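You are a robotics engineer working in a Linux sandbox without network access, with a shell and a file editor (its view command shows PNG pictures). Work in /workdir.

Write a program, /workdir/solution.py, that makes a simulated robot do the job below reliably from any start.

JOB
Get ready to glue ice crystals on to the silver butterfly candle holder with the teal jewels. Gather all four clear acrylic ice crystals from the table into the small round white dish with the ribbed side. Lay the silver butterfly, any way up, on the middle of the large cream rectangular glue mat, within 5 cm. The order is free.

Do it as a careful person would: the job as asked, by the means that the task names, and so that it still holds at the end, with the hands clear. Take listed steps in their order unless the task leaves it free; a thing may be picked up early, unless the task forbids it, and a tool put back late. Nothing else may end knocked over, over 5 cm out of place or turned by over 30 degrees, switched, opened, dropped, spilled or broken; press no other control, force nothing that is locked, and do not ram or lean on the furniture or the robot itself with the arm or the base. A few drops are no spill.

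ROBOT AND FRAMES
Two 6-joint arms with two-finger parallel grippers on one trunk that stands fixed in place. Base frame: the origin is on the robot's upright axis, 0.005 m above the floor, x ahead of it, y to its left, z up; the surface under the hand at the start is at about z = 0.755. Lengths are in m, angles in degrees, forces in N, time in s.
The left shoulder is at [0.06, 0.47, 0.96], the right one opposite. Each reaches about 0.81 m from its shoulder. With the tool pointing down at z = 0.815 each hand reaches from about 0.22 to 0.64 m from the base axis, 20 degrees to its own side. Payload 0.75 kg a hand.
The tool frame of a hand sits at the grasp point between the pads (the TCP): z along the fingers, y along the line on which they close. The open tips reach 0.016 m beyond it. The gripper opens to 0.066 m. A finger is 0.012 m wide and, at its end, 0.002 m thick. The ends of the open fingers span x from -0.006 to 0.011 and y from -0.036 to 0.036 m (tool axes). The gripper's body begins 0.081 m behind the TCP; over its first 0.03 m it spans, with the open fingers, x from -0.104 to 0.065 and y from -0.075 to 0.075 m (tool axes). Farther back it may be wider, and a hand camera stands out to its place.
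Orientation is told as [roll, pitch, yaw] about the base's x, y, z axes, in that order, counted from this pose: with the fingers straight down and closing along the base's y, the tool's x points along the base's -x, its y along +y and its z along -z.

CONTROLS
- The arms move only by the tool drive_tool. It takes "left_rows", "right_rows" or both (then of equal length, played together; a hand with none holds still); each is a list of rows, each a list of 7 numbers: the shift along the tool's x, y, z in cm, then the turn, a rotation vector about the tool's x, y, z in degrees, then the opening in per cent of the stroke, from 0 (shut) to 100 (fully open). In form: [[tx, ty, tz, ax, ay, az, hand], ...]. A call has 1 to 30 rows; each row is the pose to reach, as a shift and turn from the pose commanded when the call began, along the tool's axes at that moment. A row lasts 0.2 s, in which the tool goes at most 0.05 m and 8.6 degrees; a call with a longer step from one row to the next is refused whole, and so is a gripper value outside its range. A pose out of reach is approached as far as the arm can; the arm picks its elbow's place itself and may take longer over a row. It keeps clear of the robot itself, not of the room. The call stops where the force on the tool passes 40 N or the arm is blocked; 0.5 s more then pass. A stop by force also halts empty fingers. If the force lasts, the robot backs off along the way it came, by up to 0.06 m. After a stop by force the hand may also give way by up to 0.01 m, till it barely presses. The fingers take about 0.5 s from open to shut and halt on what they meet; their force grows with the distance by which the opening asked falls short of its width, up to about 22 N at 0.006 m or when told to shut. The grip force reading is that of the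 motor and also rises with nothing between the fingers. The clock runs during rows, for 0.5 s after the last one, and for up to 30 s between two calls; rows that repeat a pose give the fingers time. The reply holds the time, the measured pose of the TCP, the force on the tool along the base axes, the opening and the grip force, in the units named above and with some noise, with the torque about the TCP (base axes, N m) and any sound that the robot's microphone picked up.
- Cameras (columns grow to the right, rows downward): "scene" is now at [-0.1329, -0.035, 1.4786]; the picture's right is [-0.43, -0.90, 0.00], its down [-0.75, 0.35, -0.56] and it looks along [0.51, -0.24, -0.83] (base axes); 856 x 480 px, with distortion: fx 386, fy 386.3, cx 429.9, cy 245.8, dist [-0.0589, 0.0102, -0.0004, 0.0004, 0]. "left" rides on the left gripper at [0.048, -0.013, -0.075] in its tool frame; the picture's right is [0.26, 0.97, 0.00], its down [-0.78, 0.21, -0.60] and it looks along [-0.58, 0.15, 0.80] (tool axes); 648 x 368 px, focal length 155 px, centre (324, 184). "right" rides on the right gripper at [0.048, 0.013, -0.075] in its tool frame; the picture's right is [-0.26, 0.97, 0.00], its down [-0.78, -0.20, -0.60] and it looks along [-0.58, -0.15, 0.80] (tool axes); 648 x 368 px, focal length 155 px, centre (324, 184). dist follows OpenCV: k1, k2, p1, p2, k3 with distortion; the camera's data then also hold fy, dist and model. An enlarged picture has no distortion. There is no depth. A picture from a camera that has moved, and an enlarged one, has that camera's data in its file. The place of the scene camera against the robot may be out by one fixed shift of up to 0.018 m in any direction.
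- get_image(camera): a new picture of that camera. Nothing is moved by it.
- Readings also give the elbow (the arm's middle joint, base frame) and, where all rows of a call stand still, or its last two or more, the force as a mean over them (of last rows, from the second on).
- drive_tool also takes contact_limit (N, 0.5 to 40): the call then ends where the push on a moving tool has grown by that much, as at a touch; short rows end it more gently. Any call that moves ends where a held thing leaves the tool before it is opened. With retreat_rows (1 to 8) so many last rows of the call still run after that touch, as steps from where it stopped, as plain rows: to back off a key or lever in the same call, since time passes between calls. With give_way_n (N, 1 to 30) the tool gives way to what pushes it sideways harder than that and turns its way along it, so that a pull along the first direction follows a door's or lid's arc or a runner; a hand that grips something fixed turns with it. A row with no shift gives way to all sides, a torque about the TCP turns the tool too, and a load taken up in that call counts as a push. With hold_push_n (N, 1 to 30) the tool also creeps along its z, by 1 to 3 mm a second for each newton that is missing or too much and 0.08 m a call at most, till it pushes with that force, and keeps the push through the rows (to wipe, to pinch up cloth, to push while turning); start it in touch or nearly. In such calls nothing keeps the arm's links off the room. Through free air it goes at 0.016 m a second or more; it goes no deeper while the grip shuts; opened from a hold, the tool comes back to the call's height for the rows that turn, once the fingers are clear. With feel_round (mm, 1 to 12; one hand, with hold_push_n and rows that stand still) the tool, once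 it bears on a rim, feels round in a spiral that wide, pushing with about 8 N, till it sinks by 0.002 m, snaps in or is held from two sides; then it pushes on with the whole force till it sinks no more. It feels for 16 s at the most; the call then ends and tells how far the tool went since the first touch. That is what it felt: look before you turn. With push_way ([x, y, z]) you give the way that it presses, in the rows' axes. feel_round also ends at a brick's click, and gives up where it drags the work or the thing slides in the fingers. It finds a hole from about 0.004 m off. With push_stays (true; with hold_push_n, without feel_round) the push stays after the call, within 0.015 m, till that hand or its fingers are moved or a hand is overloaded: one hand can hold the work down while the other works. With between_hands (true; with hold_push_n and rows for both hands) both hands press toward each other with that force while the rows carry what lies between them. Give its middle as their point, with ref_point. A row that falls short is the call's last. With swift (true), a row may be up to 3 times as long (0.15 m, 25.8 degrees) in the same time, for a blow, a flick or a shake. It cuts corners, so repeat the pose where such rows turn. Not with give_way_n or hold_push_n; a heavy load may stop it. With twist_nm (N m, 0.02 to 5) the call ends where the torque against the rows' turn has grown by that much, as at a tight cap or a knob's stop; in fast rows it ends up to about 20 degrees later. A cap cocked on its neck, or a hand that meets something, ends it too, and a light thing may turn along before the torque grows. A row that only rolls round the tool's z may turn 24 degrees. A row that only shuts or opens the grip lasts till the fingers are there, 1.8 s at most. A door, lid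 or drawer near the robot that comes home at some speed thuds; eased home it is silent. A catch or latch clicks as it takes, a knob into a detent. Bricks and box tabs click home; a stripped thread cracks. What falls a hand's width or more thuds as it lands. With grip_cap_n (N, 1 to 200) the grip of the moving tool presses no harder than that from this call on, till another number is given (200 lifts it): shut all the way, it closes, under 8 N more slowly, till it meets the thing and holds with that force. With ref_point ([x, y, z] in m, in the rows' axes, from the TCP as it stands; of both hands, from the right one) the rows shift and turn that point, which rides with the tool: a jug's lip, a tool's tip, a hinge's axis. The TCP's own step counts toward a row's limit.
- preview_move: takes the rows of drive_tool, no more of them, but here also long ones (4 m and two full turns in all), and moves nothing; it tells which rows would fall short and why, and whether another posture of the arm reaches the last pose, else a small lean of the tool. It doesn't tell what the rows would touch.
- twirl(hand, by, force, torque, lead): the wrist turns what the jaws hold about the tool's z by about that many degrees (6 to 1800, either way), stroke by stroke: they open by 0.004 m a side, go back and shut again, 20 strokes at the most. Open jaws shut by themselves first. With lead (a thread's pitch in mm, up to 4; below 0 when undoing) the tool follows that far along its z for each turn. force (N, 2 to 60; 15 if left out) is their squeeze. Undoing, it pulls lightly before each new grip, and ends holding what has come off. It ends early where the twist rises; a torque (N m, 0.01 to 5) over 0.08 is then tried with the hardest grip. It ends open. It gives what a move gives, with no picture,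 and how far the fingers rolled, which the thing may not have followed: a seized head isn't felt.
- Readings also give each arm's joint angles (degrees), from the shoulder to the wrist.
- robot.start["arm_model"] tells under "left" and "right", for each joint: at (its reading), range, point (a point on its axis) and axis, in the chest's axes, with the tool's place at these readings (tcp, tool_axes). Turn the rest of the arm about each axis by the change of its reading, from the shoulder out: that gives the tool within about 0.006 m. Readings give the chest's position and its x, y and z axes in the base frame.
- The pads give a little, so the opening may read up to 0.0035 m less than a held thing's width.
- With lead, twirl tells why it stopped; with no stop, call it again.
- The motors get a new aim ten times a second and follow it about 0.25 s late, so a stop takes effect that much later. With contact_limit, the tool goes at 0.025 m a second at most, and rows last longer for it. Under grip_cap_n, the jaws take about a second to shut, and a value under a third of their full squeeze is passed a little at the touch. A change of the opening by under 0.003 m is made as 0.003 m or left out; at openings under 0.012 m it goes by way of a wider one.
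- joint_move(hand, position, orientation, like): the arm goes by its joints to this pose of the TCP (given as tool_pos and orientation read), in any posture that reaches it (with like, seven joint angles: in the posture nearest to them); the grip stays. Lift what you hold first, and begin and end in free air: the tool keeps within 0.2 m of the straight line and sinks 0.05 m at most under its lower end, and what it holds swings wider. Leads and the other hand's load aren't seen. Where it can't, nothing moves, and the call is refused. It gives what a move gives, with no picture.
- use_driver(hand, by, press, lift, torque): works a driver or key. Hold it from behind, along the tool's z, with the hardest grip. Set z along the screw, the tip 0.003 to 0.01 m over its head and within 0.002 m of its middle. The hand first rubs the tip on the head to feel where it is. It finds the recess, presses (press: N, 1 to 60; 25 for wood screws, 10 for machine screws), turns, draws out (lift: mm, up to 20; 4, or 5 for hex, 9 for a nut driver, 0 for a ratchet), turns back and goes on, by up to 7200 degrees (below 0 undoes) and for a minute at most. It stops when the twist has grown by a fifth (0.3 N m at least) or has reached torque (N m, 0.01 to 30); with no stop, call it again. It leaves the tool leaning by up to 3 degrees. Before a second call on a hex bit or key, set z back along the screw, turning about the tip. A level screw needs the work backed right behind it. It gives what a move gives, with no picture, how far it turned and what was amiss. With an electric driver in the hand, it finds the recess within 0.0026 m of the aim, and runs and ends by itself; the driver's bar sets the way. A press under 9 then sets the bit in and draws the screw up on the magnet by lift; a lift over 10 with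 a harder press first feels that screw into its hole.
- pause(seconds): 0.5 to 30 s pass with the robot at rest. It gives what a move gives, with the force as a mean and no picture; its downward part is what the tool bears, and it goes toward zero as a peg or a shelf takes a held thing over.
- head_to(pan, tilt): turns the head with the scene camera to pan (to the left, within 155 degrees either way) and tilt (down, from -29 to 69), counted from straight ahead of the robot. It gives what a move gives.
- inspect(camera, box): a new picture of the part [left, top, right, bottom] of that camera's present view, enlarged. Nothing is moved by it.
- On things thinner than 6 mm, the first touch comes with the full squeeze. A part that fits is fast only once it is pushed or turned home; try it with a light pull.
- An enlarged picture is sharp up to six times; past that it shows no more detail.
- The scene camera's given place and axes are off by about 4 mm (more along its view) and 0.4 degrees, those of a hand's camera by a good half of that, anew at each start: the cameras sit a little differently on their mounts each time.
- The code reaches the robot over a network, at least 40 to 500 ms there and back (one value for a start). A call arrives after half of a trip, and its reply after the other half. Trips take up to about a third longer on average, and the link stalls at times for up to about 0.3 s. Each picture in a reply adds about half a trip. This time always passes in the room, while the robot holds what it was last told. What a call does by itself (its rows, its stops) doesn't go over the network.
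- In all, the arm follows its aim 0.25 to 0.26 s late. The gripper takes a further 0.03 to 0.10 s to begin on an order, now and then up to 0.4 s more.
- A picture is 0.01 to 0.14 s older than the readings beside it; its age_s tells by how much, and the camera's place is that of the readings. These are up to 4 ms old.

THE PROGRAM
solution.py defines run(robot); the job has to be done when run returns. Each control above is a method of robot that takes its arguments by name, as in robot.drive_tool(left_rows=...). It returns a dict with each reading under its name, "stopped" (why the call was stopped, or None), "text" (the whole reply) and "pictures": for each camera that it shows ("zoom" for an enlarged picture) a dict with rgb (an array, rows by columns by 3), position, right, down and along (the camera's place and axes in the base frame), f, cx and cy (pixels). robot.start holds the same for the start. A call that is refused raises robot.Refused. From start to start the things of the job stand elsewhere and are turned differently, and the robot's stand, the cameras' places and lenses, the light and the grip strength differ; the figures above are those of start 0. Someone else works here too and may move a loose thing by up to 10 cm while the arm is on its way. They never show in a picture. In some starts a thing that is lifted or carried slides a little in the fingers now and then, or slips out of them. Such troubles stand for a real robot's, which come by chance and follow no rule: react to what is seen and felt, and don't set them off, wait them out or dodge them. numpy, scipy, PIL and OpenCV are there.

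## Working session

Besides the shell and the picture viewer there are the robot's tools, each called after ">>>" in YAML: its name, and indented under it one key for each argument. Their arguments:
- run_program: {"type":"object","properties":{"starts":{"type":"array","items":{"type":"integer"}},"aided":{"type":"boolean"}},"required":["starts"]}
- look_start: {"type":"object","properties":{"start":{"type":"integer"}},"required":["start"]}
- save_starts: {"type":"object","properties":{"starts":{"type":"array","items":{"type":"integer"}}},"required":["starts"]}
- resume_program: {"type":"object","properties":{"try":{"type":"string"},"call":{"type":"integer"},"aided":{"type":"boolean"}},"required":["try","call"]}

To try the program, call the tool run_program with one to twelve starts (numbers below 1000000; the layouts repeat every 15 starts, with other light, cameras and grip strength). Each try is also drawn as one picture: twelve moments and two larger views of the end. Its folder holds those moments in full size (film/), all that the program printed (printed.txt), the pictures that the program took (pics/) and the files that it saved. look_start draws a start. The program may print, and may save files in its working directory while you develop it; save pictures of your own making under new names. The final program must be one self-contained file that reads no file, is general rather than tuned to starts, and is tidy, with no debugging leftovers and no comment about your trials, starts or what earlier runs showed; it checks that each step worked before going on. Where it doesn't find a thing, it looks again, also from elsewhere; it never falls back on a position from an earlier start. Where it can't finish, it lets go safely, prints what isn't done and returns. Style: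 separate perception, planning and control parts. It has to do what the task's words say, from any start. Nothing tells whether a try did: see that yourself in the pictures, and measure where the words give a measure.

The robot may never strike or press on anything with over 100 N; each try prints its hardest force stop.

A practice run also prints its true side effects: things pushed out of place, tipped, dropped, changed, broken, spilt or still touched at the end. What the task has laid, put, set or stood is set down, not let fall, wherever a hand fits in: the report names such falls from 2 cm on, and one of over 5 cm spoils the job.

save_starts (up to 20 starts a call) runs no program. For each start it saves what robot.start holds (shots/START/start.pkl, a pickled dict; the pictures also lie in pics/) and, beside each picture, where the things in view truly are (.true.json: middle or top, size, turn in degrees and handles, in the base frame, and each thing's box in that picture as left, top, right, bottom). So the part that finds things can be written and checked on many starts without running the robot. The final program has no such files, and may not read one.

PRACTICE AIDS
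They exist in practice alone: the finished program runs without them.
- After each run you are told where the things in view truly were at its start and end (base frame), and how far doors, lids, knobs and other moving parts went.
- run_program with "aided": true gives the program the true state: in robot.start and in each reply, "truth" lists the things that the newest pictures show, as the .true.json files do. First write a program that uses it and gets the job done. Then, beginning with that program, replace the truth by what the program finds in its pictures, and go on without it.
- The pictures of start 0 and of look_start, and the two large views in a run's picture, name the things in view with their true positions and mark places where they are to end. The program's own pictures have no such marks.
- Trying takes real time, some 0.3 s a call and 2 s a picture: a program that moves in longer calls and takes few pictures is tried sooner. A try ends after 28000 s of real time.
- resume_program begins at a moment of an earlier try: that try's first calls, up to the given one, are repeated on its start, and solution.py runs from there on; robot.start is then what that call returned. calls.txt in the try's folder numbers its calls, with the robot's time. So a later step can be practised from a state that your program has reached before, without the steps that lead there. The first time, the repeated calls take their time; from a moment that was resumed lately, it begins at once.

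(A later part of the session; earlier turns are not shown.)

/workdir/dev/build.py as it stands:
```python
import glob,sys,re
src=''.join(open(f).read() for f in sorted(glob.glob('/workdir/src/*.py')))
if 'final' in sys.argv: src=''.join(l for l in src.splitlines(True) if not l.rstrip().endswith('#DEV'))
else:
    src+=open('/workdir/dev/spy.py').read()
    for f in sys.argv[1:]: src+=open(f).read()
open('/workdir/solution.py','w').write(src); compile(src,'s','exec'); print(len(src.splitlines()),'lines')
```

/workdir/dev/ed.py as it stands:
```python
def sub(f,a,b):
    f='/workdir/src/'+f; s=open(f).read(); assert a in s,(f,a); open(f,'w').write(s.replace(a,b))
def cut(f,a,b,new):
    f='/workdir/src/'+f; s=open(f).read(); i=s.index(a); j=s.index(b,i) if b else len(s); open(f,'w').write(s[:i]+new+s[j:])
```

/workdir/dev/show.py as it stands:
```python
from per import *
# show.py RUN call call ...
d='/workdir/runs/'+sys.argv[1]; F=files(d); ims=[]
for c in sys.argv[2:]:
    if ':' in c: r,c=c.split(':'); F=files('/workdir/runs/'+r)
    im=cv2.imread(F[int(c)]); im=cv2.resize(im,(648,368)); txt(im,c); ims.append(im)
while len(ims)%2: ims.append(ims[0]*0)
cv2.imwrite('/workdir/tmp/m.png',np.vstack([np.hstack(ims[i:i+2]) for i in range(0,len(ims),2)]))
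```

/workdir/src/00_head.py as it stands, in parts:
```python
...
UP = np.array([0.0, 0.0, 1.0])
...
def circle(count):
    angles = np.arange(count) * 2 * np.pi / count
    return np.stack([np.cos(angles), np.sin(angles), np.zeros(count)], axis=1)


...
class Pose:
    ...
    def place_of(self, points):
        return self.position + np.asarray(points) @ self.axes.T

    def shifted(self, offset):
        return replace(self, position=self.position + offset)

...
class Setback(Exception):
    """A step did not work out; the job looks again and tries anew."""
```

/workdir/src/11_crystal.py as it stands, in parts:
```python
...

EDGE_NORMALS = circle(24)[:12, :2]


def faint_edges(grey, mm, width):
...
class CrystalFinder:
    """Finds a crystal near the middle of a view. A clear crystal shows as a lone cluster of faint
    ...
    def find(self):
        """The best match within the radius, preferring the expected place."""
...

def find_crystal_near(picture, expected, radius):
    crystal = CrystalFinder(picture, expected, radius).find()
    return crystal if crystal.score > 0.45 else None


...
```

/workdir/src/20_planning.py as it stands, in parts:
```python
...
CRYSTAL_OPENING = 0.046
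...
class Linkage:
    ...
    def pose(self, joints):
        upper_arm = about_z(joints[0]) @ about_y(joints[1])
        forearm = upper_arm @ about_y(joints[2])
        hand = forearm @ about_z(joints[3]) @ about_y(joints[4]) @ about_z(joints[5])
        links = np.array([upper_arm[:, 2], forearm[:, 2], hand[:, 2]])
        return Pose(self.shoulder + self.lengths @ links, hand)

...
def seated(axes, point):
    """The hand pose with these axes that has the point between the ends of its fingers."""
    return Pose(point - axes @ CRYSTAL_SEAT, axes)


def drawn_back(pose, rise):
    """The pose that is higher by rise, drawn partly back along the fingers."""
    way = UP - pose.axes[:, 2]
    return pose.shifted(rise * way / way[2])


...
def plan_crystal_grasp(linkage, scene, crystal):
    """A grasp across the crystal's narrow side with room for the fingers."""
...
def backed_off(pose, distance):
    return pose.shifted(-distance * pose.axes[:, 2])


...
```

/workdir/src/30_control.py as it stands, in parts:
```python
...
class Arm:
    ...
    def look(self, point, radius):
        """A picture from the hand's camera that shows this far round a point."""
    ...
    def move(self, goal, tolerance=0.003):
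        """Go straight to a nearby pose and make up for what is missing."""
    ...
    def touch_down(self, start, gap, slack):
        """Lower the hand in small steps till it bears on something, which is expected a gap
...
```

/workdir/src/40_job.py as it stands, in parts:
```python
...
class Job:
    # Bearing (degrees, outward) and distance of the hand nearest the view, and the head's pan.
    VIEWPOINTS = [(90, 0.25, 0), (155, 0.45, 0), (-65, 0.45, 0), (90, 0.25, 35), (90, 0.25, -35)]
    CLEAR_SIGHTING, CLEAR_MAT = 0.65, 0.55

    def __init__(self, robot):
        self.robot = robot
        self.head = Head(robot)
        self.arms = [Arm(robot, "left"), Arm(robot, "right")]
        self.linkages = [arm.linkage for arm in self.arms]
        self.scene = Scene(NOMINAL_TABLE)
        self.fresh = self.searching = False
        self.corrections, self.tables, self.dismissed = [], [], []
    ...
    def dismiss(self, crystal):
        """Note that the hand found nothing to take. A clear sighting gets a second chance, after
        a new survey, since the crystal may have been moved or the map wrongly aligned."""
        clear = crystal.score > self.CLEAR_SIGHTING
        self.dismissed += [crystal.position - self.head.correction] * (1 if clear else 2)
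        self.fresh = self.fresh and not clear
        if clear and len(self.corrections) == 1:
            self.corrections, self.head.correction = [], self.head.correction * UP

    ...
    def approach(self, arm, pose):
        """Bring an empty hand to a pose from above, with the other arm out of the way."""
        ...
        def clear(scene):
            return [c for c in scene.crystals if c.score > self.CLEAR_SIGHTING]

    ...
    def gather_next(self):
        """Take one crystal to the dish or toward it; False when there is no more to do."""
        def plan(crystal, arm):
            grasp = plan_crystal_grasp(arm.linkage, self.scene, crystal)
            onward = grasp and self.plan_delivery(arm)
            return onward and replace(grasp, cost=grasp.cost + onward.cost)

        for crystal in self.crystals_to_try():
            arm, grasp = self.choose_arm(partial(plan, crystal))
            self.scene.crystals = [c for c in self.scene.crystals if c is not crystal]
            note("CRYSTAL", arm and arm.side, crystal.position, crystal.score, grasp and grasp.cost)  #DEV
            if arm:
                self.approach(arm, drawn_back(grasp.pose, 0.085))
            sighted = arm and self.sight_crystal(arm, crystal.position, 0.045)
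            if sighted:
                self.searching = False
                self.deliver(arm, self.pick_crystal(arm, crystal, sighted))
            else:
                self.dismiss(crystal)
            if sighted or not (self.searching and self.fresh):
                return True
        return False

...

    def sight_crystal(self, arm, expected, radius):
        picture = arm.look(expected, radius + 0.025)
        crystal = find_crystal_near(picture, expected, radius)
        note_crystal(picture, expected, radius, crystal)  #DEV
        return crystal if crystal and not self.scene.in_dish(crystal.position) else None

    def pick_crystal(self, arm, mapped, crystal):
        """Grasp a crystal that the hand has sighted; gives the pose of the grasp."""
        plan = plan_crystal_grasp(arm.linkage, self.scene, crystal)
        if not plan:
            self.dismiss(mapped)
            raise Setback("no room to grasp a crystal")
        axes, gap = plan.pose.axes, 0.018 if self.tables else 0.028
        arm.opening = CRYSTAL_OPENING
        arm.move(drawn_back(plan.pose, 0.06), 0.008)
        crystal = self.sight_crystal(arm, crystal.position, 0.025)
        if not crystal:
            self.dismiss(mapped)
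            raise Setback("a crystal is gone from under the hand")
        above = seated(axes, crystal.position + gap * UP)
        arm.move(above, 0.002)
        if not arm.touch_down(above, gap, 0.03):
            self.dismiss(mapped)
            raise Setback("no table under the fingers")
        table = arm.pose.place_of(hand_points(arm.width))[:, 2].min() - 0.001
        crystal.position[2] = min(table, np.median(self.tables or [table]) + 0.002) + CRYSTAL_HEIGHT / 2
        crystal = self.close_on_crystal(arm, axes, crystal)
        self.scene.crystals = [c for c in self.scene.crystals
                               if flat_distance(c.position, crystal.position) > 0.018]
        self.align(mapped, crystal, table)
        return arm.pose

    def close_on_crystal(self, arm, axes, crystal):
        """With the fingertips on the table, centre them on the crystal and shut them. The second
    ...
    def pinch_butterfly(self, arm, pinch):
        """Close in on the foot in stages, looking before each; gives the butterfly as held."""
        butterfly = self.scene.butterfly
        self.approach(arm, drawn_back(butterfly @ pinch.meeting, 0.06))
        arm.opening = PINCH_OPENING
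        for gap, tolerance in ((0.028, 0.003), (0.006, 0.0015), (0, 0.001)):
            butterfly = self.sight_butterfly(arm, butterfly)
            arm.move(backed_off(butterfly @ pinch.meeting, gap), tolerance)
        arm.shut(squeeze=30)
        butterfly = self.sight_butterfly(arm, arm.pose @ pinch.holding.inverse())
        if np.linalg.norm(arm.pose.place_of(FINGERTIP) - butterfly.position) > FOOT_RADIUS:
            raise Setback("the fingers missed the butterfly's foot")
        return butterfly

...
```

View /workdir/tmp/m.png

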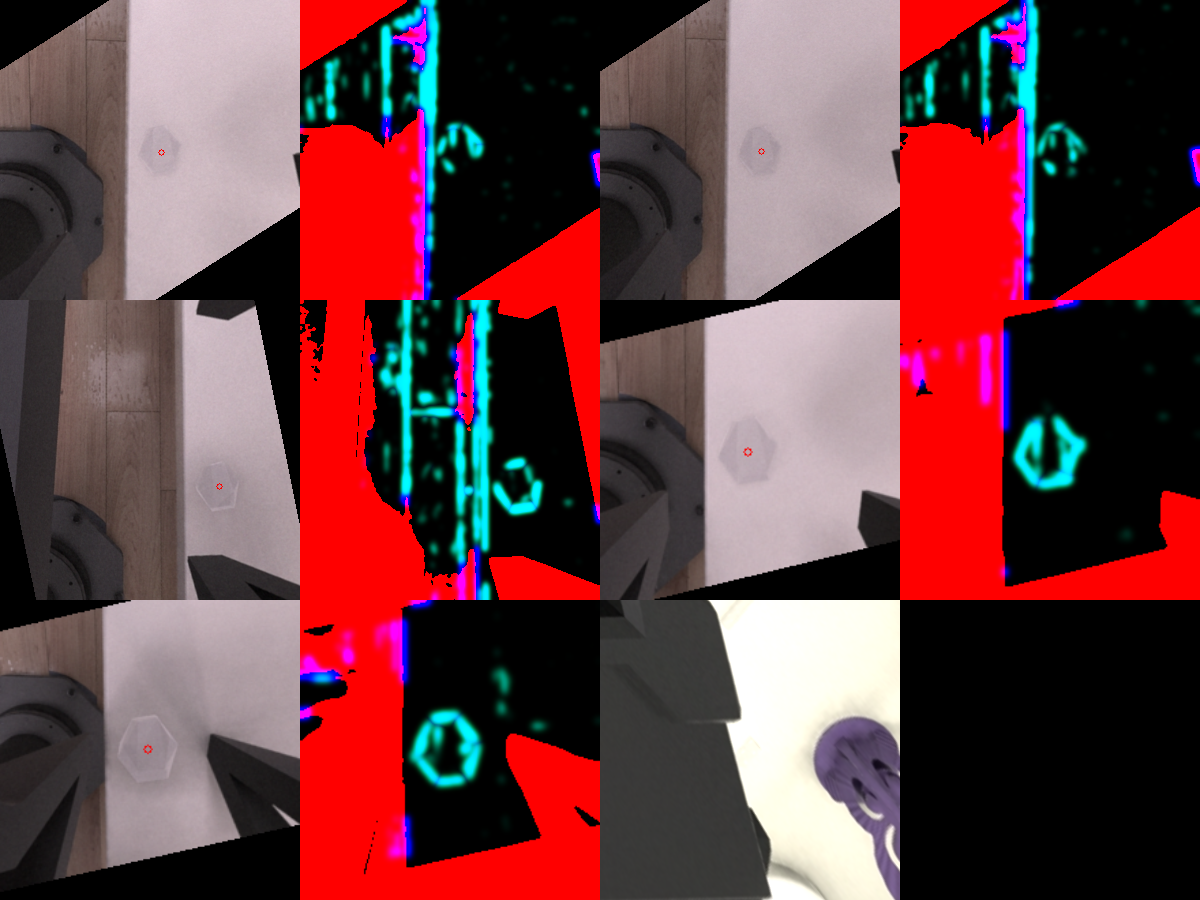

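```bash
cd /workdir/dev && python3 - <<'E'
from ed import *
sub('11_crystal.py','''def find_crystal_near(picture, expected, radius):
    crystal = CrystalFinder(picture, expected, radius).find()
    return crystal if crystal.score > 0.45 else None
''','''def find_crystal_near(picture, expected, radius, least=FAIR_SIGHTING):
    crystal = CrystalFinder(picture, expected, radius).find()
    return crystal if crystal.score > least else None
''')
sub('11_crystal.py','''EDGE_NORMALS = circle(24)[:12, :2]
''','''EDGE_NORMALS = circle(24)[:12, :2]
FAINT_SIGHTING, FAIR_SIGHTING, CLEAR_SIGHTING = 0.28, 0.45, 0.65
''')
sub('40_job.py','''    CLEAR_SIGHTING, CLEAR_MAT = 0.65, 0.55
''','''    CLEAR_MAT = 0.55
''')
sub('40_job.py','self.CLEAR_SIGHTING','CLEAR_SIGHTING')
sub('40_job.py','''            if arm:
                self.approach(arm, drawn_back(grasp.pose, 0.085))
            sighted = arm and self.sight_crystal(arm, crystal.position, 0.045)
''','''            sighted = arm and self.seek_crystal(arm, crystal, grasp.pose)
''')
sub('40_job.py','''    def sight_crystal(self, arm, expected, radius):
        picture = arm.look(expected, radius + 0.025)
        crystal = find_crystal_near(picture, expected, radius)
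''','''    def sight_crystal(self, arm, expected, radius, least=FAIR_SIGHTING):
        picture = arm.look(expected, radius + 0.025)
        crystal = find_crystal_near(picture, expected, radius, least)
''')
cut('40_job.py','    def pick_crystal(self','''        table = arm.pose.place_of(hand_points''','''    def seek_crystal(self, arm, mapped, grasp):
        """A first look with the hand's camera; a faint match will do where the map is clear."""
        self.approach(arm, drawn_back(grasp, 0.085))
        least = FAINT_SIGHTING if mapped.score > CLEAR_SIGHTING else FAIR_SIGHTING
        return self.sight_crystal(arm, mapped.position, 0.045, least)

    def reach_crystal(self, arm, sighted, grasp):
        """Confirm a sighting from close by and lower the fingers round it till they touch the
        table; gives the crystal, or None if there is no crystal or no table."""
        arm.opening, gap = CRYSTAL_OPENING, 0.018 if self.tables else 0.028
        for rise in (0.06, 0.042):
            arm.move(drawn_back(grasp, rise), 0.008)
            crystal = self.sight_crystal(arm, sighted.position, 0.025)
            if crystal:
                above = seated(grasp.axes, crystal.position + gap * UP)
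                arm.move(above, 0.002)
                return crystal if arm.touch_down(above, gap, 0.03) else None
        return None

    def pick_crystal(self, arm, mapped, sighted):
        """Grasp a crystal that the hand has sighted; gives the pose of the grasp."""
        grasp = plan_crystal_grasp(arm.linkage, self.scene, sighted)
        crystal = grasp and self.reach_crystal(arm, sighted, grasp.pose)
        if not crystal:
            self.dismiss(mapped)
            raise Setback("no crystal to grasp where one was sighted")
''')
sub('40_job.py','self.close_on_crystal(arm, axes, crystal)','self.close_on_crystal(arm, grasp.pose.axes, crystal)')
E
cd ..; python3 dev/build.py; grep -h "  butterfly" runs/017_start11[34]/log.txt | cut -c1-170
```

```text
1770 lines
[191 311]   butterfly [0.6808 0.077  0.7796] 14.24 d [-6.5 -5.   1.1] [-0.9 -0.2  2.6]  tip [ 87.1  40.9 -21.5] z [-0.6  -0.8  -0.01] w 0.0661
[193 314]   butterfly [0.6786 0.0775 0.7773] 24.21 d [-2.   0.4 -2.4] [-0.3  0.1 -1.7]  tip [46.9 37.6 -0.1] z [-0.54 -0.84 -0.  ] w 0.026
[195 316]   butterfly [0.6794 0.0774 0.7788] 21.11 d [ 1.1 -0.2  1.4] [-0.3  0.2  0.2]  tip [32.8 21.5  2.3] z [-0.56 -0.83 -0.  ] w 0.026
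[201 323]   butterfly [0.6801 0.0779 0.7799] 20.85 d [0.6 1.1 0.5] [ 0.  -1.2  0.2]  tip [31.6 15.2  0.7] z [-0.56 -0.83  0.01] w 0.0017
[203 325]   butterfly [0.6808 0.0786 0.8045] 21.54 d [0.5 1.5 0.3] [ 1.4 -2.2 -0.1]  tip [31.9 14.9  0.7] z [-0.56 -0.83  0.05] w 0.0017
[205 332]   butterfly [ 0.4205 -0.19    0.8051] 20.45 d [1.2 1.6 0.7] [ 1.9 -2.7 -0.1]  tip [31.8 14.7  0.8] z [-0.56 -0.83  0.07] w 0.0017
[199 294]   butterfly [0.6324 0.0665 0.7715] 14.11 d [-5.2  2.2  0.3] [-1.6 -3.3  1.2]  tip [ 87.5  37.6 -19.3] z [-0.67 -0.74  0.02] w 0.0655
[201 297]   butterfly [0.6315 0.064  0.7717] 23.93 d [-1.  -2.5  0.5] [ 0.2 -0.2 -1.1]  tip [46.4 38.8 -3.2] z [-0.64 -0.77  0.01] w 0.0255
[204 299]   butterfly [0.6315 0.0641 0.7721] 20.52 d [0.  0.2 0.3] [-0.1  0.2 -0.1]  tip [34.7 18.8  0.5] z [-0.65 -0.76 -0.  ] w 0.0255
[207 302]   butterfly [0.632  0.065  0.7727] 21.07 d [0.5 1.  0.8] [-0.1 -1.1  0.4]  tip [30.9 14.8  0.8] z [-0.66 -0.75  0.01] w 0.0018
[210 305]   butterfly [0.6361 0.0666 0.802 ] 20.58 d [1.2 2.3 1.3] [ 2.3 -4.  -0.4]  tip [30.9 14.9  0.9] z [-0.65 -0.75  0.09] w 0.0014
[212 312]   butterfly [ 0.4007 -0.1764  0.8006] 18.95 d [2.2 1.5 1. ] [ 2.8 -4.3 -0.8]  tip [31.1 15.1  0.5] z [-0.65 -0.76  0.1 ] w 0.0014
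```

```bash
cd /workdir && python3 dev/show.py 017_start113 191 193 017_start114:199 014_start93:345; for d in runs/01[3467]_*; do grep -A1 -h "move.*errs" $d/log.txt >/dev/null; grep "  butterfly" $d/log.txt | grep "w 0.06" | sed 's/.*butterfly \[[^]]*\] //; s/ d .*tip/ tip/' | tr -s ' ' | tr '\n' '|'; done | tr '|' '\n' | sort -n | head -24
```

```text
3.81 tip [43.5 82.4 -6.8] z [-0.11 -0.98 0.18] w 0.066
5.69 tip [ 87.7 52.1 -29.3] z [-0.45 -0.59 0.67] w 0.0655
7.43 tip [66.2 0.7 -5.1] z [-0.44 -0.37 0.82] w 0.066
8.84 tip [114.3 109.7 17.4] z [-0.7 -0.71 0.09] w 0.066
13.04 tip [ 90.2 38.8 -10. ] z [-0.61 -0.78 -0.12] w 0.066
13.50 tip [ 92.3 -7.6 -15.1] z [-0.76 -0.65 -0.03] w 0.0659
14.11 tip [ 87.5 37.6 -19.3] z [-0.67 -0.74 0.02] w 0.0655
14.24 tip [ 87.1 40.9 -21.5] z [-0.6 -0.8 -0.01] w 0.0661
14.95 tip [ 95. 52.9 -19.3] z [-0.38 -0.92 0.11] w 0.066
16.56 tip [ 89.4 40.1 -16.6] z [-0.67 -0.75 0.01] w 0.0657
16.68 tip [ 88.4 31.7 -19. ] z [-0.67 -0.74 -0.01] w 0.0658
17.37 tip [ 86.3 -42.4 -14.1] z [-0.73 0.68 -0. ] w 0.0659
18.22 tip [103.6 40.6 0.2] z [-0.62 -0.78 0.03] w 0.066
18.47 tip [99.8 32.6 -4.6] z [-0.71 -0.71 0.01] w 0.066
18.71 tip [95.5 36.3 -8.5] z [-0.72 -0.69 0.04] w 0.0655
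18.91 tip [99.7 35.9 -5.1] z [-0.64 -0.77 0.01] w 0.066
19.20 tip [ 97.4 35.5 -10.3] z [-0.71 -0.7 0.01] w 0.0657
20.09 tip [99. 32.1 -6.4] z [-0.73 -0.68 -0.02] w 0.066
20.32 tip [ 92.8 30.1 -12.6] z [-0.75 -0.66 -0.03] w 0.066
21.22 tip [ 92.3 8.6 -11.3] z [-0.97 -0.26 0.01] w 0.0661
21.30 tip [99. 47.5 -3. ] z [-0.63 -0.78 0.04] w 0.0658
21.54 tip [ 88. 24.2 -15. ] z [-0.88 -0.47 0.05] w 0.0659
21.85 tip [96.3 29.7 -6.5] z [-0.75 -0.67 -0.03] w 0.0659
22.85 tip [ 83.5 27.5 -17.1] z [-0.83 -0.56 0.01] w 0.066
```

View /workdir/tmp/m.png

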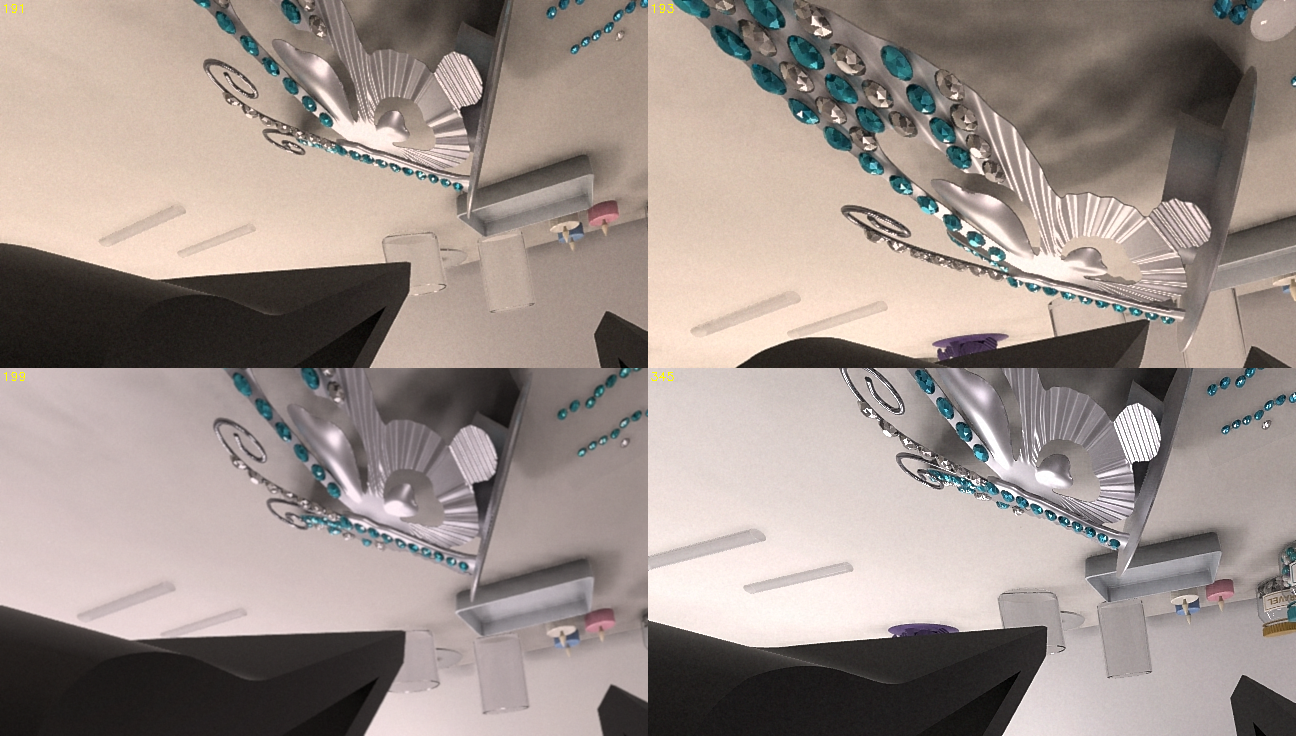

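```bash
cd /workdir/dev && python3 - <<'E'
from ed import *
sub('40_job.py','self.approach(arm, drawn_back(butterfly @ pinch.meeting, 0.06))','self.approach(arm, backed_off(butterfly @ pinch.meeting, 0.055).shifted(0.015 * UP))')
E
cd ..; python3 dev/build.py
```

```text
1770 lines
```

>>> run_program:
  starts: [108,119,120,121,122,123,124,125,126,127,128,129]

```text
start 108: the program ran to its end; ended at 336 s after 250 calls; force stops 0; side effects: none; picture: runs/018_start108/film.png
truly, at the start (base frame, m): acrylic ice crystal middle [0.348, 0.3, 0.769], turned -38.0 degrees; bead dish top [0.456, 0.216, 0.769], turned 171.0 degrees; acrylic ice crystal middle [0.466, 0.433, 0.769], turned 20.0 degrees; acrylic ice crystal middle [0.257, 0.3, 0.769], turned 99.0 degrees; acrylic ice crystal middle [0.358, 0.202, 0.769], turned 63.0 degrees; jewelled butterfly candle holder middle [0.629, 0.148, 0.78], turned 157.0 degrees; silicone glue mat middle [0.458, -0.148, 0.762], turned 77.0 degrees; bead dish middle [0.456, 0.216, 0.784], turned 171.0 degrees; tweezers middle [0.568, 0.321, 0.766], turned 10.0 degrees; tweezers leg middle [0.561, 0.325, 0.766], turned to -0.0 degrees (shut 0.0, open 4.0); large rhinestone sheet middle [0.61, 0.244, 0.762], turned -69.0 degrees; wax gem picker middle [0.579, 0.357, 0.765], turned -1.0 degrees; seven-stone rhinestone strip middle [0.525, 0.431, 0.763], turned -83.0 degrees; hot glue stick middle [0.651, -0.229, 0.873], turned -87.0 degrees; seven-stone rhinestone strip middle [0.545, 0.433, 0.763], turned -83.0 degrees; seven-stone rhinestone strip middle [0.564, 0.436, 0.763], turned -83.0 degrees
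truly, at the end (base frame, m): acrylic ice crystal middle [0.494, 0.215, 0.777], turned -64.0 degrees; bead dish top [0.468, 0.21, 0.769], turned 169.0 degrees; acrylic ice crystal middle [0.48, 0.191, 0.777], turned -49.0 degrees; acrylic ice crystal middle [0.447, 0.225, 0.777], turned 23.0 degrees; acrylic ice crystal middle [0.464, 0.204, 0.782], turned 73.0 degrees; jewelled butterfly candle holder middle [0.459, -0.146, 0.781], turned 127.0 degrees; silicone glue mat middle [0.458, -0.148, 0.762], turned 77.0 degrees
truly, parts that move: tweezers leg turns from 0 (shut) to 4 (open) degrees: -0 at the start, -0 to -0 on the way, -0 at the end; glue gun trigger slides from 0 (shut) to 8 (open) mm: -0 at the start, -0 to -0 on the way, -0 at the end
Done: the crystals are in the dish and the butterfly lies on the mat.

start 119: the program ran to its end; ended at 352 s after 238 calls; force stops 0; side effects: none; picture: runs/018_start119/film.png
truly, at the start (base frame, m): acrylic ice crystal middle [0.469, 0.319, 0.774], turned -88.0 degrees; bead dish top [0.436, 0.214, 0.775], turned -90.0 degrees; acrylic ice crystal middle [0.38, 0.42, 0.774], turned 159.0 degrees; acrylic ice crystal middle [0.371, 0.329, 0.774], turned -171.0 degrees; acrylic ice crystal middle [0.362, 0.172, 0.774], turned -80.0 degrees; jewelled butterfly candle holder middle [0.63, 0.166, 0.785], turned 160.0 degrees; silicone glue mat middle [0.393, -0.068, 0.768], turned 62.0 degrees; bead dish middle [0.436, 0.214, 0.79], turned -90.0 degrees; tweezers leg middle [0.552, 0.339, 0.771], turned to -0.0 degrees (shut 0.0, open 4.0); spare rhinestone sheet middle [0.559, 0.452, 0.767], turned -80.0 degrees; tweezers middle [0.559, 0.336, 0.772], turned 13.0 degrees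; wax gem picker middle [0.568, 0.373, 0.77], turned 2.0 degrees; teaspoon middle [0.56, 0.538, 0.774], turned 4.0 degrees; large rhinestone sheet middle [0.605, 0.261, 0.767], turned -66.0 degrees
truly, at the end (base frame, m): acrylic ice crystal middle [0.445, 0.229, 0.782], turned -50.0 degrees; bead dish top [0.452, 0.209, 0.775], turned -86.0 degrees; acrylic ice crystal middle [0.468, 0.211, 0.782], turned 152.0 degrees; acrylic ice crystal middle [0.461, 0.189, 0.782], turned 125.0 degrees; acrylic ice crystal middle [0.432, 0.203, 0.782], turned -58.0 degrees; jewelled butterfly candle holder middle [0.409, -0.074, 0.787], turned 131.0 degrees; silicone glue mat middle [0.393, -0.068, 0.768], turned 62.0 degrees
truly, parts that move: tweezers leg turns from 0 (shut) to 4 (open) degrees: -0 at the start, -0 to -0 on the way, -0 at the end; glue gun trigger slides from 0 (shut) to 8 (open) mm: -0 at the start, -0 to -0 on the way, -0 at the end
Done: the crystals are in the dish and the butterfly lies on the mat.

start 120: the program ran to its end; ended at 337 s after 236 calls; force stops 0; side effects: none; picture: runs/018_start120/film.png
truly, at the start (base frame, m): acrylic ice crystal middle [0.465, 0.267, 0.768], turned 81.0 degrees; bead dish top [0.466, 0.046, 0.768], turned -157.0 degrees; acrylic ice crystal middle [0.524, 0.26, 0.768], turned -176.0 degrees; acrylic ice crystal middle [0.361, 0.078, 0.768], turned 134.0 degrees; acrylic ice crystal middle [0.282, 0.07, 0.768], turned -57.0 degrees; jewelled butterfly candle holder middle [0.642, 0.013, 0.779], turned 147.0 degrees; silicone glue mat middle [0.354, -0.183, 0.761], turned -83.0 degrees; bead dish middle [0.466, 0.046, 0.783], turned -157.0 degrees; hot glue stick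 middle [0.599, -0.362, 0.872], turned -97.0 degrees; glue gun trigger middle [0.594, -0.401, 0.837], slid to -0.0 (shut 0.0, open 0.008); cordless glue gun middle [0.592, -0.419, 0.824], turned -97.0 degrees; lamp arm middle [0.687, -0.459, 1.172], turned to 0.0 degrees (shut -60.0, open 60.0); tweezers middle [0.611, 0.194, 0.765], turned 0.0 degrees; hot glue stick middle [0.482, -0.555, 0.766], turned -97.0 degrees; glue stick tray middle [0.495, -0.557, 0.769], turned -97.0 degrees; hot glue stick middle [0.494, -0.559, 0.766], turned -97.0 degrees
truly, at the end (base frame, m): acrylic ice crystal middle [0.467, 0.031, 0.779], turned 92.0 degrees; bead dish top [0.468, 0.038, 0.768], turned -159.0 degrees; acrylic ice crystal middle [0.486, 0.022, 0.776], turned 133.0 degrees; acrylic ice crystal middle [0.443, 0.045, 0.776], turned 77.0 degrees; acrylic ice crystal middle [0.472, 0.066, 0.775], turned -9.0 degrees; jewelled butterfly candle holder middle [0.347, -0.201, 0.78], turned 128.0 degrees; silicone glue mat middle [0.354, -0.183, 0.761], turned -83.0 degrees
truly, parts that move: glue gun trigger slides from 0 (shut) to 8 (open) mm: -0 at the start, -0 to -0 on the way, -0 at the end; lamp arm turns from -60 (shut) to 60 (open) degrees: 0 at the start, 0 to 0 on the way, 0 at the end; tweezers leg turns from 0 (shut) to 4 (open) degrees: -0 at the start, -0 to -0 on the way, -0 at the end
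Done: the crystals are in the dish and the butterfly lies on the mat.

start 121: the program ran to its end; ended at 833 s after 558 calls; force stops 0; side effects: none; picture: runs/018_start121/film.png
truly, at the start (base frame, m): acrylic ice crystal middle [0.112, 0.76, 0.766], turned 93.0 degrees; bead dish top [0.243, 0.755, 0.767], turned 2.0 degrees; acrylic ice crystal middle [0.034, 0.67, 0.766], turned 56.0 degrees; acrylic ice crystal middle [0.185, 0.614, 0.766], turned 55.0 degrees; acrylic ice crystal middle [0.272, 0.617, 0.766], turned -62.0 degrees; jewelled butterfly candle holder middle [0.278, 0.95, 0.777], turned -118.0 degrees; silicone glue mat middle [0.494, 0.679, 0.759], turned -161.0 degrees; tweezers leg middle [0.096, 0.897, 0.763], turned to -0.0 degrees (shut 0.0, open 4.0); tweezers middle [0.101, 0.903, 0.763], turned 95.0 degrees; wax gem picker middle [0.065, 0.917, 0.762], turned 84.0 degrees; seven-stone rhinestone strip middle [-0.013, 0.869, 0.76], turned 2.0 degrees; seven-stone rhinestone strip middle [-0.013, 0.889, 0.76], turned 2.0 degrees; seven-stone rhinestone strip middle [-0.014, 0.909, 0.76], turned 2.0 degrees; spare rhinestone sheet middle [-0.015, 0.919, 0.759], turned 2.0 degrees; seven-stone rhinestone strip middle [-0.015, 0.929, 0.76], turned 2.0 degrees; seven-stone rhinestone strip middle [-0.016, 0.949, 0.76], turned 2.0 degrees
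truly, at the end (base frame, m): acrylic ice crystal middle [0.239, 0.738, 0.777], turned 23.0 degrees; bead dish top [0.25, 0.761, 0.767], turned -4.0 degrees; acrylic ice crystal middle [0.259, 0.759, 0.779], turned 38.0 degrees; acrylic ice crystal middle [0.227, 0.757, 0.773], turned 131.0 degrees; jewelled butterfly candle holder middle [0.501, 0.687, 0.779], turned -138.0 degrees; silicone glue mat middle [0.494, 0.679, 0.759], turned -161.0 degrees; seven-stone rhinestone strip middle [-0.013, 0.869, 0.76], turned 2.0 degrees; tweezers leg middle [0.096, 0.897, 0.763], turned to -0.0 degrees (shut 0.0, open 4.0); bead dish middle [0.25, 0.761, 0.782], turned -4.0 degrees; tweezers middle [0.101, 0.903, 0.763], turned 95.0 degrees; seven-stone rhinestone strip middle [-0.013, 0.889, 0.76], turned 2.0 degrees; wax gem picker middle [0.065, 0.917, 0.762], turned 84.0 degrees; seven-stone rhinestone strip middle [-0.014, 0.909, 0.76], turned 2.0 degrees; spare rhinestone sheet middle [-0.015, 0.919, 0.759], turned 2.0 degrees; seven-stone rhinestone strip middle [-0.015, 0.929, 0.76], turned 2.0 degrees; seven-stone rhinestone strip middle [-0.016, 0.949, 0.76], turned 2.0 degrees
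truly, parts that move: tweezers leg turns from 0 (shut) to 4 (open) degrees: -0 at the start, -0 to -0 on the way, -0 at the end
Done: the crystals are in the dish and the butterfly lies on the mat.

start 122: the program ran to its end; ended at 374 s after 246 calls; force stops 0; side effects: none; picture: runs/018_start122/film.png
truly, at the start (base frame, m): acrylic ice crystal middle [0.351, 0.261, 0.766], turned 145.0 degrees; bead dish top [0.432, 0.048, 0.766], turned -93.0 degrees; acrylic ice crystal middle [0.388, 0.347, 0.766], turned -163.0 degrees; acrylic ice crystal middle [0.308, 0.082, 0.766], turned 172.0 degrees; acrylic ice crystal middle [0.28, 0.164, 0.766], turned -13.0 degrees; jewelled butterfly candle holder middle [0.607, 0.06, 0.777], turned 155.0 degrees; silicone glue mat middle [0.341, -0.185, 0.759], turned 71.0 degrees; hot glue stick middle [0.611, -0.317, 0.87], turned -89.0 degrees; glue gun trigger middle [0.611, -0.356, 0.835], slid to -0.0 (shut 0.0, open 0.008); cordless glue gun middle [0.612, -0.375, 0.822], turned -89.0 degrees; bead dish middle [0.432, 0.048, 0.781], turned -93.0 degrees; lamp arm middle [0.711, -0.403, 1.17], turned to 0.0 degrees (shut -60.0, open 60.0); hot glue stick middle [0.52, -0.524, 0.764], turned -89.0 degrees; glue stick tray middle [0.533, -0.524, 0.767], turned -89.0 degrees; hot glue stick middle [0.532, -0.526, 0.764], turned -89.0 degrees; hot glue stick middle [0.544, -0.528, 0.764], turned -89.0 degrees
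truly, at the end (base frame, m): acrylic ice crystal middle [0.449, 0.033, 0.774], turned 106.0 degrees; bead dish top [0.432, 0.048, 0.766], turned -93.0 degrees; acrylic ice crystal middle [0.432, 0.053, 0.781], turned 144.0 degrees; acrylic ice crystal middle [0.416, 0.053, 0.774], turned 132.0 degrees; acrylic ice crystal middle [0.425, 0.023, 0.775], turned -55.0 degrees; jewelled butterfly candle holder middle [0.337, -0.202, 0.778], turned 106.0 degrees; silicone glue mat middle [0.341, -0.185, 0.759], turned 71.0 degrees
truly, parts that move: glue gun trigger slides from 0 (shut) to 8 (open) mm: -0 at the start, -0 to -0 on the way, -0 at the end; lamp arm turns from -60 (shut) to 60 (open) degrees: 0 at the start, 0 to 0 on the way, 0 at the end; tweezers leg turns from 0 (shut) to 4 (open) degrees: -0 at the start, -0 to -0 on the way, -0 at the end
Done: the crystals are in the dish and the butterfly lies on the mat.

start 123: the program ran to its end; ended at 434 s after 292 calls; force stops 0; side effects: none; picture: runs/018_start123/film.png
truly, at the start (base frame, m): acrylic ice crystal middle [0.348, 0.3, 0.767], turned -38.0 degrees; bead dish top [0.456, 0.216, 0.768], turned 171.0 degrees; acrylic ice crystal middle [0.466, 0.433, 0.767], turned 20.0 degrees; acrylic ice crystal middle [0.257, 0.3, 0.767], turned 99.0 degrees; acrylic ice crystal middle [0.358, 0.202, 0.767], turned 63.0 degrees; jewelled butterfly candle holder middle [0.629, 0.148, 0.778], turned 157.0 degrees; silicone glue mat middle [0.458, -0.148, 0.76], turned 77.0 degrees; bead dish middle [0.456, 0.216, 0.783], turned 171.0 degrees; hot glue stick middle [0.651, -0.229, 0.871], turned -87.0 degrees
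truly, at the end (base frame, m): acrylic ice crystal middle [0.459, 0.227, 0.775], turned -68.0 degrees; bead dish top [0.463, 0.214, 0.768], turned 175.0 degrees; acrylic ice crystal middle [0.474, 0.195, 0.775], turned -31.0 degrees; acrylic ice crystal middle [0.46, 0.214, 0.784], turned 108.0 degrees; acrylic ice crystal middle [0.484, 0.216, 0.775], turned -177.0 degrees; jewelled butterfly candle holder middle [0.467, -0.151, 0.78], turned 128.0 degrees; silicone glue mat middle [0.458, -0.148, 0.76], turned 77.0 degrees
truly, parts that move: tweezers leg turns from 0 (shut) to 4 (open) degrees: -0 at the start, -0 to -0 on the way, -0 at the end; glue gun trigger slides from 0 (shut) to 8 (open) mm: -0 at the start, -0 to -0 on the way, -0 at the end
Trying again: the left arm stopped: stopped in row 14 (left hand): the held thing left the tool; the commanded pose is now the measured one
Done: the crystals are in the dish and the butterfly lies on the mat.

start 124: the program ran to its end; ended at 443 s after 260 calls; force stops 0; side effects: none; picture: runs/018_start124/film.png
truly, at the start (base frame, m): acrylic ice crystal middle [0.365, 0.401, 0.772], turned -16.0 degrees; bead dish top [0.461, 0.35, 0.773], turned 100.0 degrees; acrylic ice crystal middle [0.463, 0.615, 0.772], turned 173.0 degrees; acrylic ice crystal middle [0.403, 0.552, 0.772], turned 23.0 degrees; acrylic ice crystal middle [0.3, 0.456, 0.772], turned 124.0 degrees; jewelled butterfly candle holder middle [0.624, 0.353, 0.784], turned 159.0 degrees; silicone glue mat middle [0.423, 0.091, 0.766], turned -164.0 degrees; bead dish middle [0.461, 0.35, 0.788], turned 100.0 degrees; tweezers middle [0.557, 0.525, 0.77], turned 12.0 degrees; tweezers leg middle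 [0.55, 0.528, 0.77], turned to -0.0 degrees (shut 0.0, open 4.0); wax gem picker middle [0.567, 0.561, 0.769], turned 1.0 degrees; large rhinestone sheet middle [0.602, 0.449, 0.765], turned -68.0 degrees; spare rhinestone sheet middle [0.56, 0.641, 0.765], turned -81.0 degrees; hot glue stick middle [0.658, -0.022, 0.877], turned -85.0 degrees; glue gun trigger middle [0.661, -0.062, 0.841], slid to -0.0 (shut 0.0, open 0.008); cordless glue gun middle [0.663, -0.08, 0.829], turned -85.0 degrees
truly, at the end (base frame, m): acrylic ice crystal middle [0.482, 0.337, 0.78], turned -63.0 degrees; bead dish top [0.463, 0.343, 0.773], turned 98.0 degrees; acrylic ice crystal middle [0.458, 0.343, 0.78], turned 115.0 degrees; acrylic ice crystal middle [0.472, 0.32, 0.783], turned -69.0 degrees; acrylic ice crystal middle [0.439, 0.329, 0.782], turned 142.0 degrees; jewelled butterfly candle holder middle [0.431, 0.073, 0.785], turned 140.0 degrees; silicone glue mat middle [0.423, 0.091, 0.766], turned -164.0 degrees
truly, parts that move: tweezers leg turns from 0 (shut) to 4 (open) degrees: -0 at the start, -0 to -0 on the way, -0 at the end; glue gun trigger slides from 0 (shut) to 8 (open) mm: -0 at the start, -0 to -0 on the way, -0 at the end; glue gun switch slides from 0 (shut) to 7 (open) mm: 0 at the start, 0 to 0 on the way, 0 at the end
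Trying again: the right arm stopped: stopped in row 15 (right hand): the arm was blocked; the commanded pose is now the measured one
Done: the crystals are in the dish and the butterfly lies on the mat.

start 125: the program ran to its end; ended at 386 s after 250 calls; force stops 0; side effects: none; picture: runs/018_start125/film.png
truly, at the start (base frame, m): acrylic ice crystal middle [0.432, 0.295, 0.772], turned 84.0 degrees; bead dish top [0.476, 0.17, 0.773], turned 0.0 degrees; acrylic ice crystal middle [0.317, 0.435, 0.772], turned 120.0 degrees; acrylic ice crystal middle [0.31, 0.301, 0.772], turned 57.0 degrees; acrylic ice crystal middle [0.293, 0.173, 0.772], turned -165.0 degrees; jewelled butterfly candle holder middle [0.632, 0.217, 0.783], turned 161.0 degrees; silicone glue mat middle [0.412, -0.103, 0.765], turned -20.0 degrees; bead dish middle [0.476, 0.17, 0.788], turned 0.0 degrees; tweezers middle [0.56, 0.386, 0.769], turned 14.0 degrees; tweezers leg middle [0.552, 0.389, 0.769], turned to -0.0 degrees (shut 0.0, open 4.0); large rhinestone sheet middle [0.607, 0.312, 0.765], turned -66.0 degrees; wax gem picker middle [0.568, 0.423, 0.768], turned 3.0 degrees; spare rhinestone sheet middle [0.559, 0.502, 0.765], turned -79.0 degrees; hot glue stick middle [0.678, -0.157, 0.876], turned -83.0 degrees
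truly, at the end (base frame, m): acrylic ice crystal middle [0.471, 0.15, 0.781], turned 101.0 degrees; bead dish top [0.474, 0.171, 0.773], turned 1.0 degrees; acrylic ice crystal middle [0.455, 0.185, 0.78], turned 158.0 degrees; acrylic ice crystal middle [0.485, 0.191, 0.779], turned 178.0 degrees; acrylic ice crystal middle [0.496, 0.161, 0.78], turned 156.0 degrees; jewelled butterfly candle holder middle [0.419, -0.125, 0.784], turned 104.0 degrees; silicone glue mat middle [0.412, -0.103, 0.765], turned -20.0 degrees
truly, parts that move: tweezers leg turns from 0 (shut) to 4 (open) degrees: -0 at the start, -0 to -0 on the way, -0 at the end; glue gun trigger slides from 0 (shut) to 8 (open) mm: -0 at the start, -0 to -0 on the way, -0 at the end
Done: the crystals are in the dish and the butterfly lies on the mat.

start 126: the program ran to its end; ended at 523 s after 289 calls; force stops 0; side effects: none; picture: runs/018_start126/film.png
truly, at the start (base frame, m): acrylic ice crystal middle [0.402, -0.1, 0.774], turned 50.0 degrees; bead dish top [0.437, -0.259, 0.775], turned -75.0 degrees; acrylic ice crystal middle [0.356, 0.031, 0.774], turned -20.0 degrees; acrylic ice crystal middle [0.451, -0.076, 0.774], turned 76.0 degrees; acrylic ice crystal middle [0.316, -0.28, 0.774], turned 138.0 degrees; jewelled butterfly candle holder middle [0.64, -0.245, 0.785], turned 159.0 degrees; silicone glue mat middle [0.476, -0.551, 0.768], turned 109.0 degrees; bead dish middle [0.437, -0.259, 0.79], turned -75.0 degrees; seven-stone rhinestone strip middle [0.526, 0.035, 0.768], turned -81.0 degrees; tweezers leg middle [0.566, -0.07, 0.771], turned to -0.0 degrees (shut 0.0, open 4.0); wax gem picker middle [0.583, -0.037, 0.77], turned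 1.0 degrees; spare rhinestone sheet middle [0.576, 0.042, 0.767], turned -81.0 degrees; hot glue stick middle [0.673, -0.621, 0.878], turned -85.0 degrees; large rhinestone sheet middle [0.618, -0.15, 0.767], turned -68.0 degrees; hot glue stick middle [0.702, -0.494, 0.77], turned -85.0 degrees; teaspoon middle [0.578, 0.128, 0.774], turned 3.0 degrees
truly, at the end (base frame, m): acrylic ice crystal middle [0.442, -0.262, 0.798], turned 1.0 degrees; bead dish top [0.446, -0.261, 0.775], turned -75.0 degrees; acrylic ice crystal middle [0.448, -0.256, 0.786], turned -62.0 degrees; acrylic ice crystal middle [0.428, -0.263, 0.782], turned 22.0 degrees; acrylic ice crystal middle [0.469, -0.254, 0.782], turned -166.0 degrees; jewelled butterfly candle holder middle [0.479, -0.571, 0.787], turned 172.0 degrees; silicone glue mat middle [0.476, -0.552, 0.768], turned 109.0 degrees
truly, parts that move: tweezers leg turns from 0 (shut) to 4 (open) degrees: -0 at the start, -0 to -0 on the way, -0 at the end
Trying again: the right arm stopped: stopped in row 8 (right hand): the held thing left the tool; the commanded pose is now the measured one
Done: the crystals are in the dish and the butterfly lies on the mat.

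start 127: the program ran to its end; ended at 351 s after 262 calls; force stops 0; side effects: none; picture: runs/018_start127/film.png
truly, at the start (base frame, m): acrylic ice crystal middle [0.32, 0.147, 0.772], turned 179.0 degrees; bead dish top [0.384, 0.068, 0.773], turned -155.0 degrees; acrylic ice crystal middle [0.355, 0.306, 0.772], turned -90.0 degrees; acrylic ice crystal middle [0.349, 0.359, 0.772], turned -35.0 degrees; acrylic ice crystal middle [0.243, 0.09, 0.772], turned -107.0 degrees; jewelled butterfly candle holder middle [0.601, 0.115, 0.784], turned 156.0 degrees; silicone glue mat middle [0.39, -0.203, 0.766], turned -83.0 degrees; bead dish middle [0.384, 0.068, 0.788], turned -155.0 degrees; seven-stone rhinestone strip middle [0.502, 0.4, 0.766], turned -84.0 degrees; tweezers leg middle [0.536, 0.293, 0.77], turned to -0.0 degrees (shut 0.0, open 4.0); seven-stone rhinestone strip middle [0.522, 0.402, 0.766], turned -84.0 degrees; tweezers middle [0.543, 0.29, 0.77], turned 9.0 degrees; wax gem picker middle [0.555, 0.326, 0.769], turned -2.0 degrees; seven-stone rhinestone strip middle [0.542, 0.404, 0.766], turned -84.0 degrees; spare rhinestone sheet middle [0.552, 0.406, 0.765], turned -84.0 degrees; large rhinestone sheet middle [0.584, 0.212, 0.765], turned -71.0 degrees
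truly, at the end (base frame, m): acrylic ice crystal middle [0.37, 0.08, 0.78], turned 121.0 degrees; bead dish top [0.378, 0.068, 0.773], turned -156.0 degrees; acrylic ice crystal middle [0.361, 0.059, 0.78], turned 27.0 degrees; acrylic ice crystal middle [0.383, 0.044, 0.78], turned -22.0 degrees; acrylic ice crystal middle [0.395, 0.064, 0.78], turned 8.0 degrees; jewelled butterfly candle holder middle [0.371, -0.207, 0.785], turned 117.0 degrees; silicone glue mat middle [0.39, -0.204, 0.766], turned -83.0 degrees
truly, parts that move: tweezers leg turns from 0 (shut) to 4 (open) degrees: -0 at the start, -0 to -0 on the way, -0 at the end; glue gun trigger slides from 0 (shut) to 8 (open) mm: -0 at the start, -0 to -0 on the way, -0 at the end; glue gun switch slides from 0 (shut) to 7 (open) mm: 0 at the start, 0 to 0 on the way, 0 at the end
Done: the crystals are in the dish and the butterfly lies on the mat.

start 128: the program ran to its end; ended at 404 s after 265 calls; force stops 0; side effects: none; picture: runs/018_start128/film.png
truly, at the start (base frame, m): acrylic ice crystal middle [0.402, -0.05, 0.776], turned -35.0 degrees; bead dish top [0.373, -0.335, 0.777], turned 111.0 degrees; acrylic ice crystal middle [0.49, -0.008, 0.776], turned 179.0 degrees; acrylic ice crystal middle [0.358, -0.093, 0.776], turned 87.0 degrees; acrylic ice crystal middle [0.316, -0.189, 0.776], turned 119.0 degrees; jewelled butterfly candle holder middle [0.605, -0.259, 0.787], turned 149.0 degrees; silicone glue mat middle [0.343, -0.541, 0.769], turned 152.0 degrees; bead dish middle [0.373, -0.335, 0.792], turned 111.0 degrees; tweezers leg middle [0.562, -0.074, 0.773], turned to -0.0 degrees (shut 0.0, open 4.0); wax gem picker middle [0.584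, -0.044, 0.772], turned -9.0 degrees; spare rhinestone sheet middle [0.591, 0.035, 0.769], turned -91.0 degrees; large rhinestone sheet middle [0.599, -0.161, 0.769], turned -77.0 degrees; hot glue stick middle [0.573, -0.635, 0.88], turned -95.0 degrees; teaspoon middle [0.609, 0.119, 0.776], turned -7.0 degrees; gift card middle [0.573, 0.233, 0.769], turned -92.0 degrees
truly, at the end (base frame, m): acrylic ice crystal middle [0.376, -0.301, 0.785], turned 13.0 degrees; bead dish top [0.376, -0.331, 0.777], turned 113.0 degrees; acrylic ice crystal middle [0.371, -0.335, 0.79], turned -178.0 degrees; acrylic ice crystal middle [0.393, -0.33, 0.784], turned 20.0 degrees; acrylic ice crystal middle [0.352, -0.332, 0.784], turned 10.0 degrees; jewelled butterfly candle holder middle [0.351, -0.553, 0.789], turned 151.0 degrees; silicone glue mat middle [0.343, -0.541, 0.769], turned 152.0 degrees
truly, parts that move: tweezers leg turns from 0 (shut) to 4 (open) degrees: -0 at the start, -0 to -0 on the way, -0 at the end; glue gun trigger slides from 0 (shut) to 8 (open) mm: -0 at the start, -0 to -0 on the way, -0 at the end
Done: the crystals are in the dish and the butterfly lies on the mat.

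start 129: the program ran to its end; ended at 375 s after 267 calls; force stops 0; side effects: none; picture: runs/018_start129/film.png
truly, at the start (base frame, m): acrylic ice crystal middle [0.419, 0.334, 0.768], turned 103.0 degrees; bead dish top [0.397, 0.142, 0.769], turned -84.0 degrees; acrylic ice crystal middle [0.35, 0.314, 0.768], turned -89.0 degrees; acrylic ice crystal middle [0.307, 0.231, 0.768], turned -66.0 degrees; acrylic ice crystal middle [0.299, 0.08, 0.768], turned 94.0 degrees; jewelled butterfly candle holder middle [0.638, 0.161, 0.779], turned 150.0 degrees; silicone glue mat middle [0.408, -0.091, 0.761], turned -90.0 degrees; bead dish middle [0.397, 0.142, 0.784], turned -84.0 degrees; hot glue stick middle [0.611, -0.215, 0.872], turned -94.0 degrees; glue gun trigger middle [0.608, -0.254, 0.837], slid to -0.0 (shut 0.0, open 0.008); cordless glue gun middle [0.606, -0.273, 0.825], turned -94.0 degrees; hot glue stick middle [0.503, -0.414, 0.766], turned -94.0 degrees; hot glue stick middle [0.66, -0.094, 0.764], turned -94.0 degrees; glue stick tray middle [0.516, -0.415, 0.77], turned -94.0 degrees; hot glue stick middle [0.514, -0.416, 0.766], turned -94.0 degrees; hot glue stick middle [0.526, -0.419, 0.766], turned -94.0 degrees
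truly, at the end (base frame, m): acrylic ice crystal middle [0.407, 0.156, 0.78], turned 75.0 degrees; bead dish top [0.405, 0.135, 0.769], turned -84.0 degrees; acrylic ice crystal middle [0.408, 0.129, 0.782], turned -44.0 degrees; acrylic ice crystal middle [0.392, 0.147, 0.776], turned -62.0 degrees; acrylic ice crystal middle [0.422, 0.118, 0.776], turned 134.0 degrees; jewelled butterfly candle holder middle [0.41, -0.103, 0.781], turned 111.0 degrees; silicone glue mat middle [0.408, -0.091, 0.761], turned -90.0 degrees
truly, parts that move: glue gun trigger slides from 0 (shut) to 8 (open) mm: -0 at the start, -0 to -0 on the way, -0 at the end; tweezers leg turns from 0 (shut) to 4 (open) degrees: -0 at the start, -0 to -0 on the way, -0 at the end
Done: the crystals are in the dish and the butterfly lies on the mat.
```

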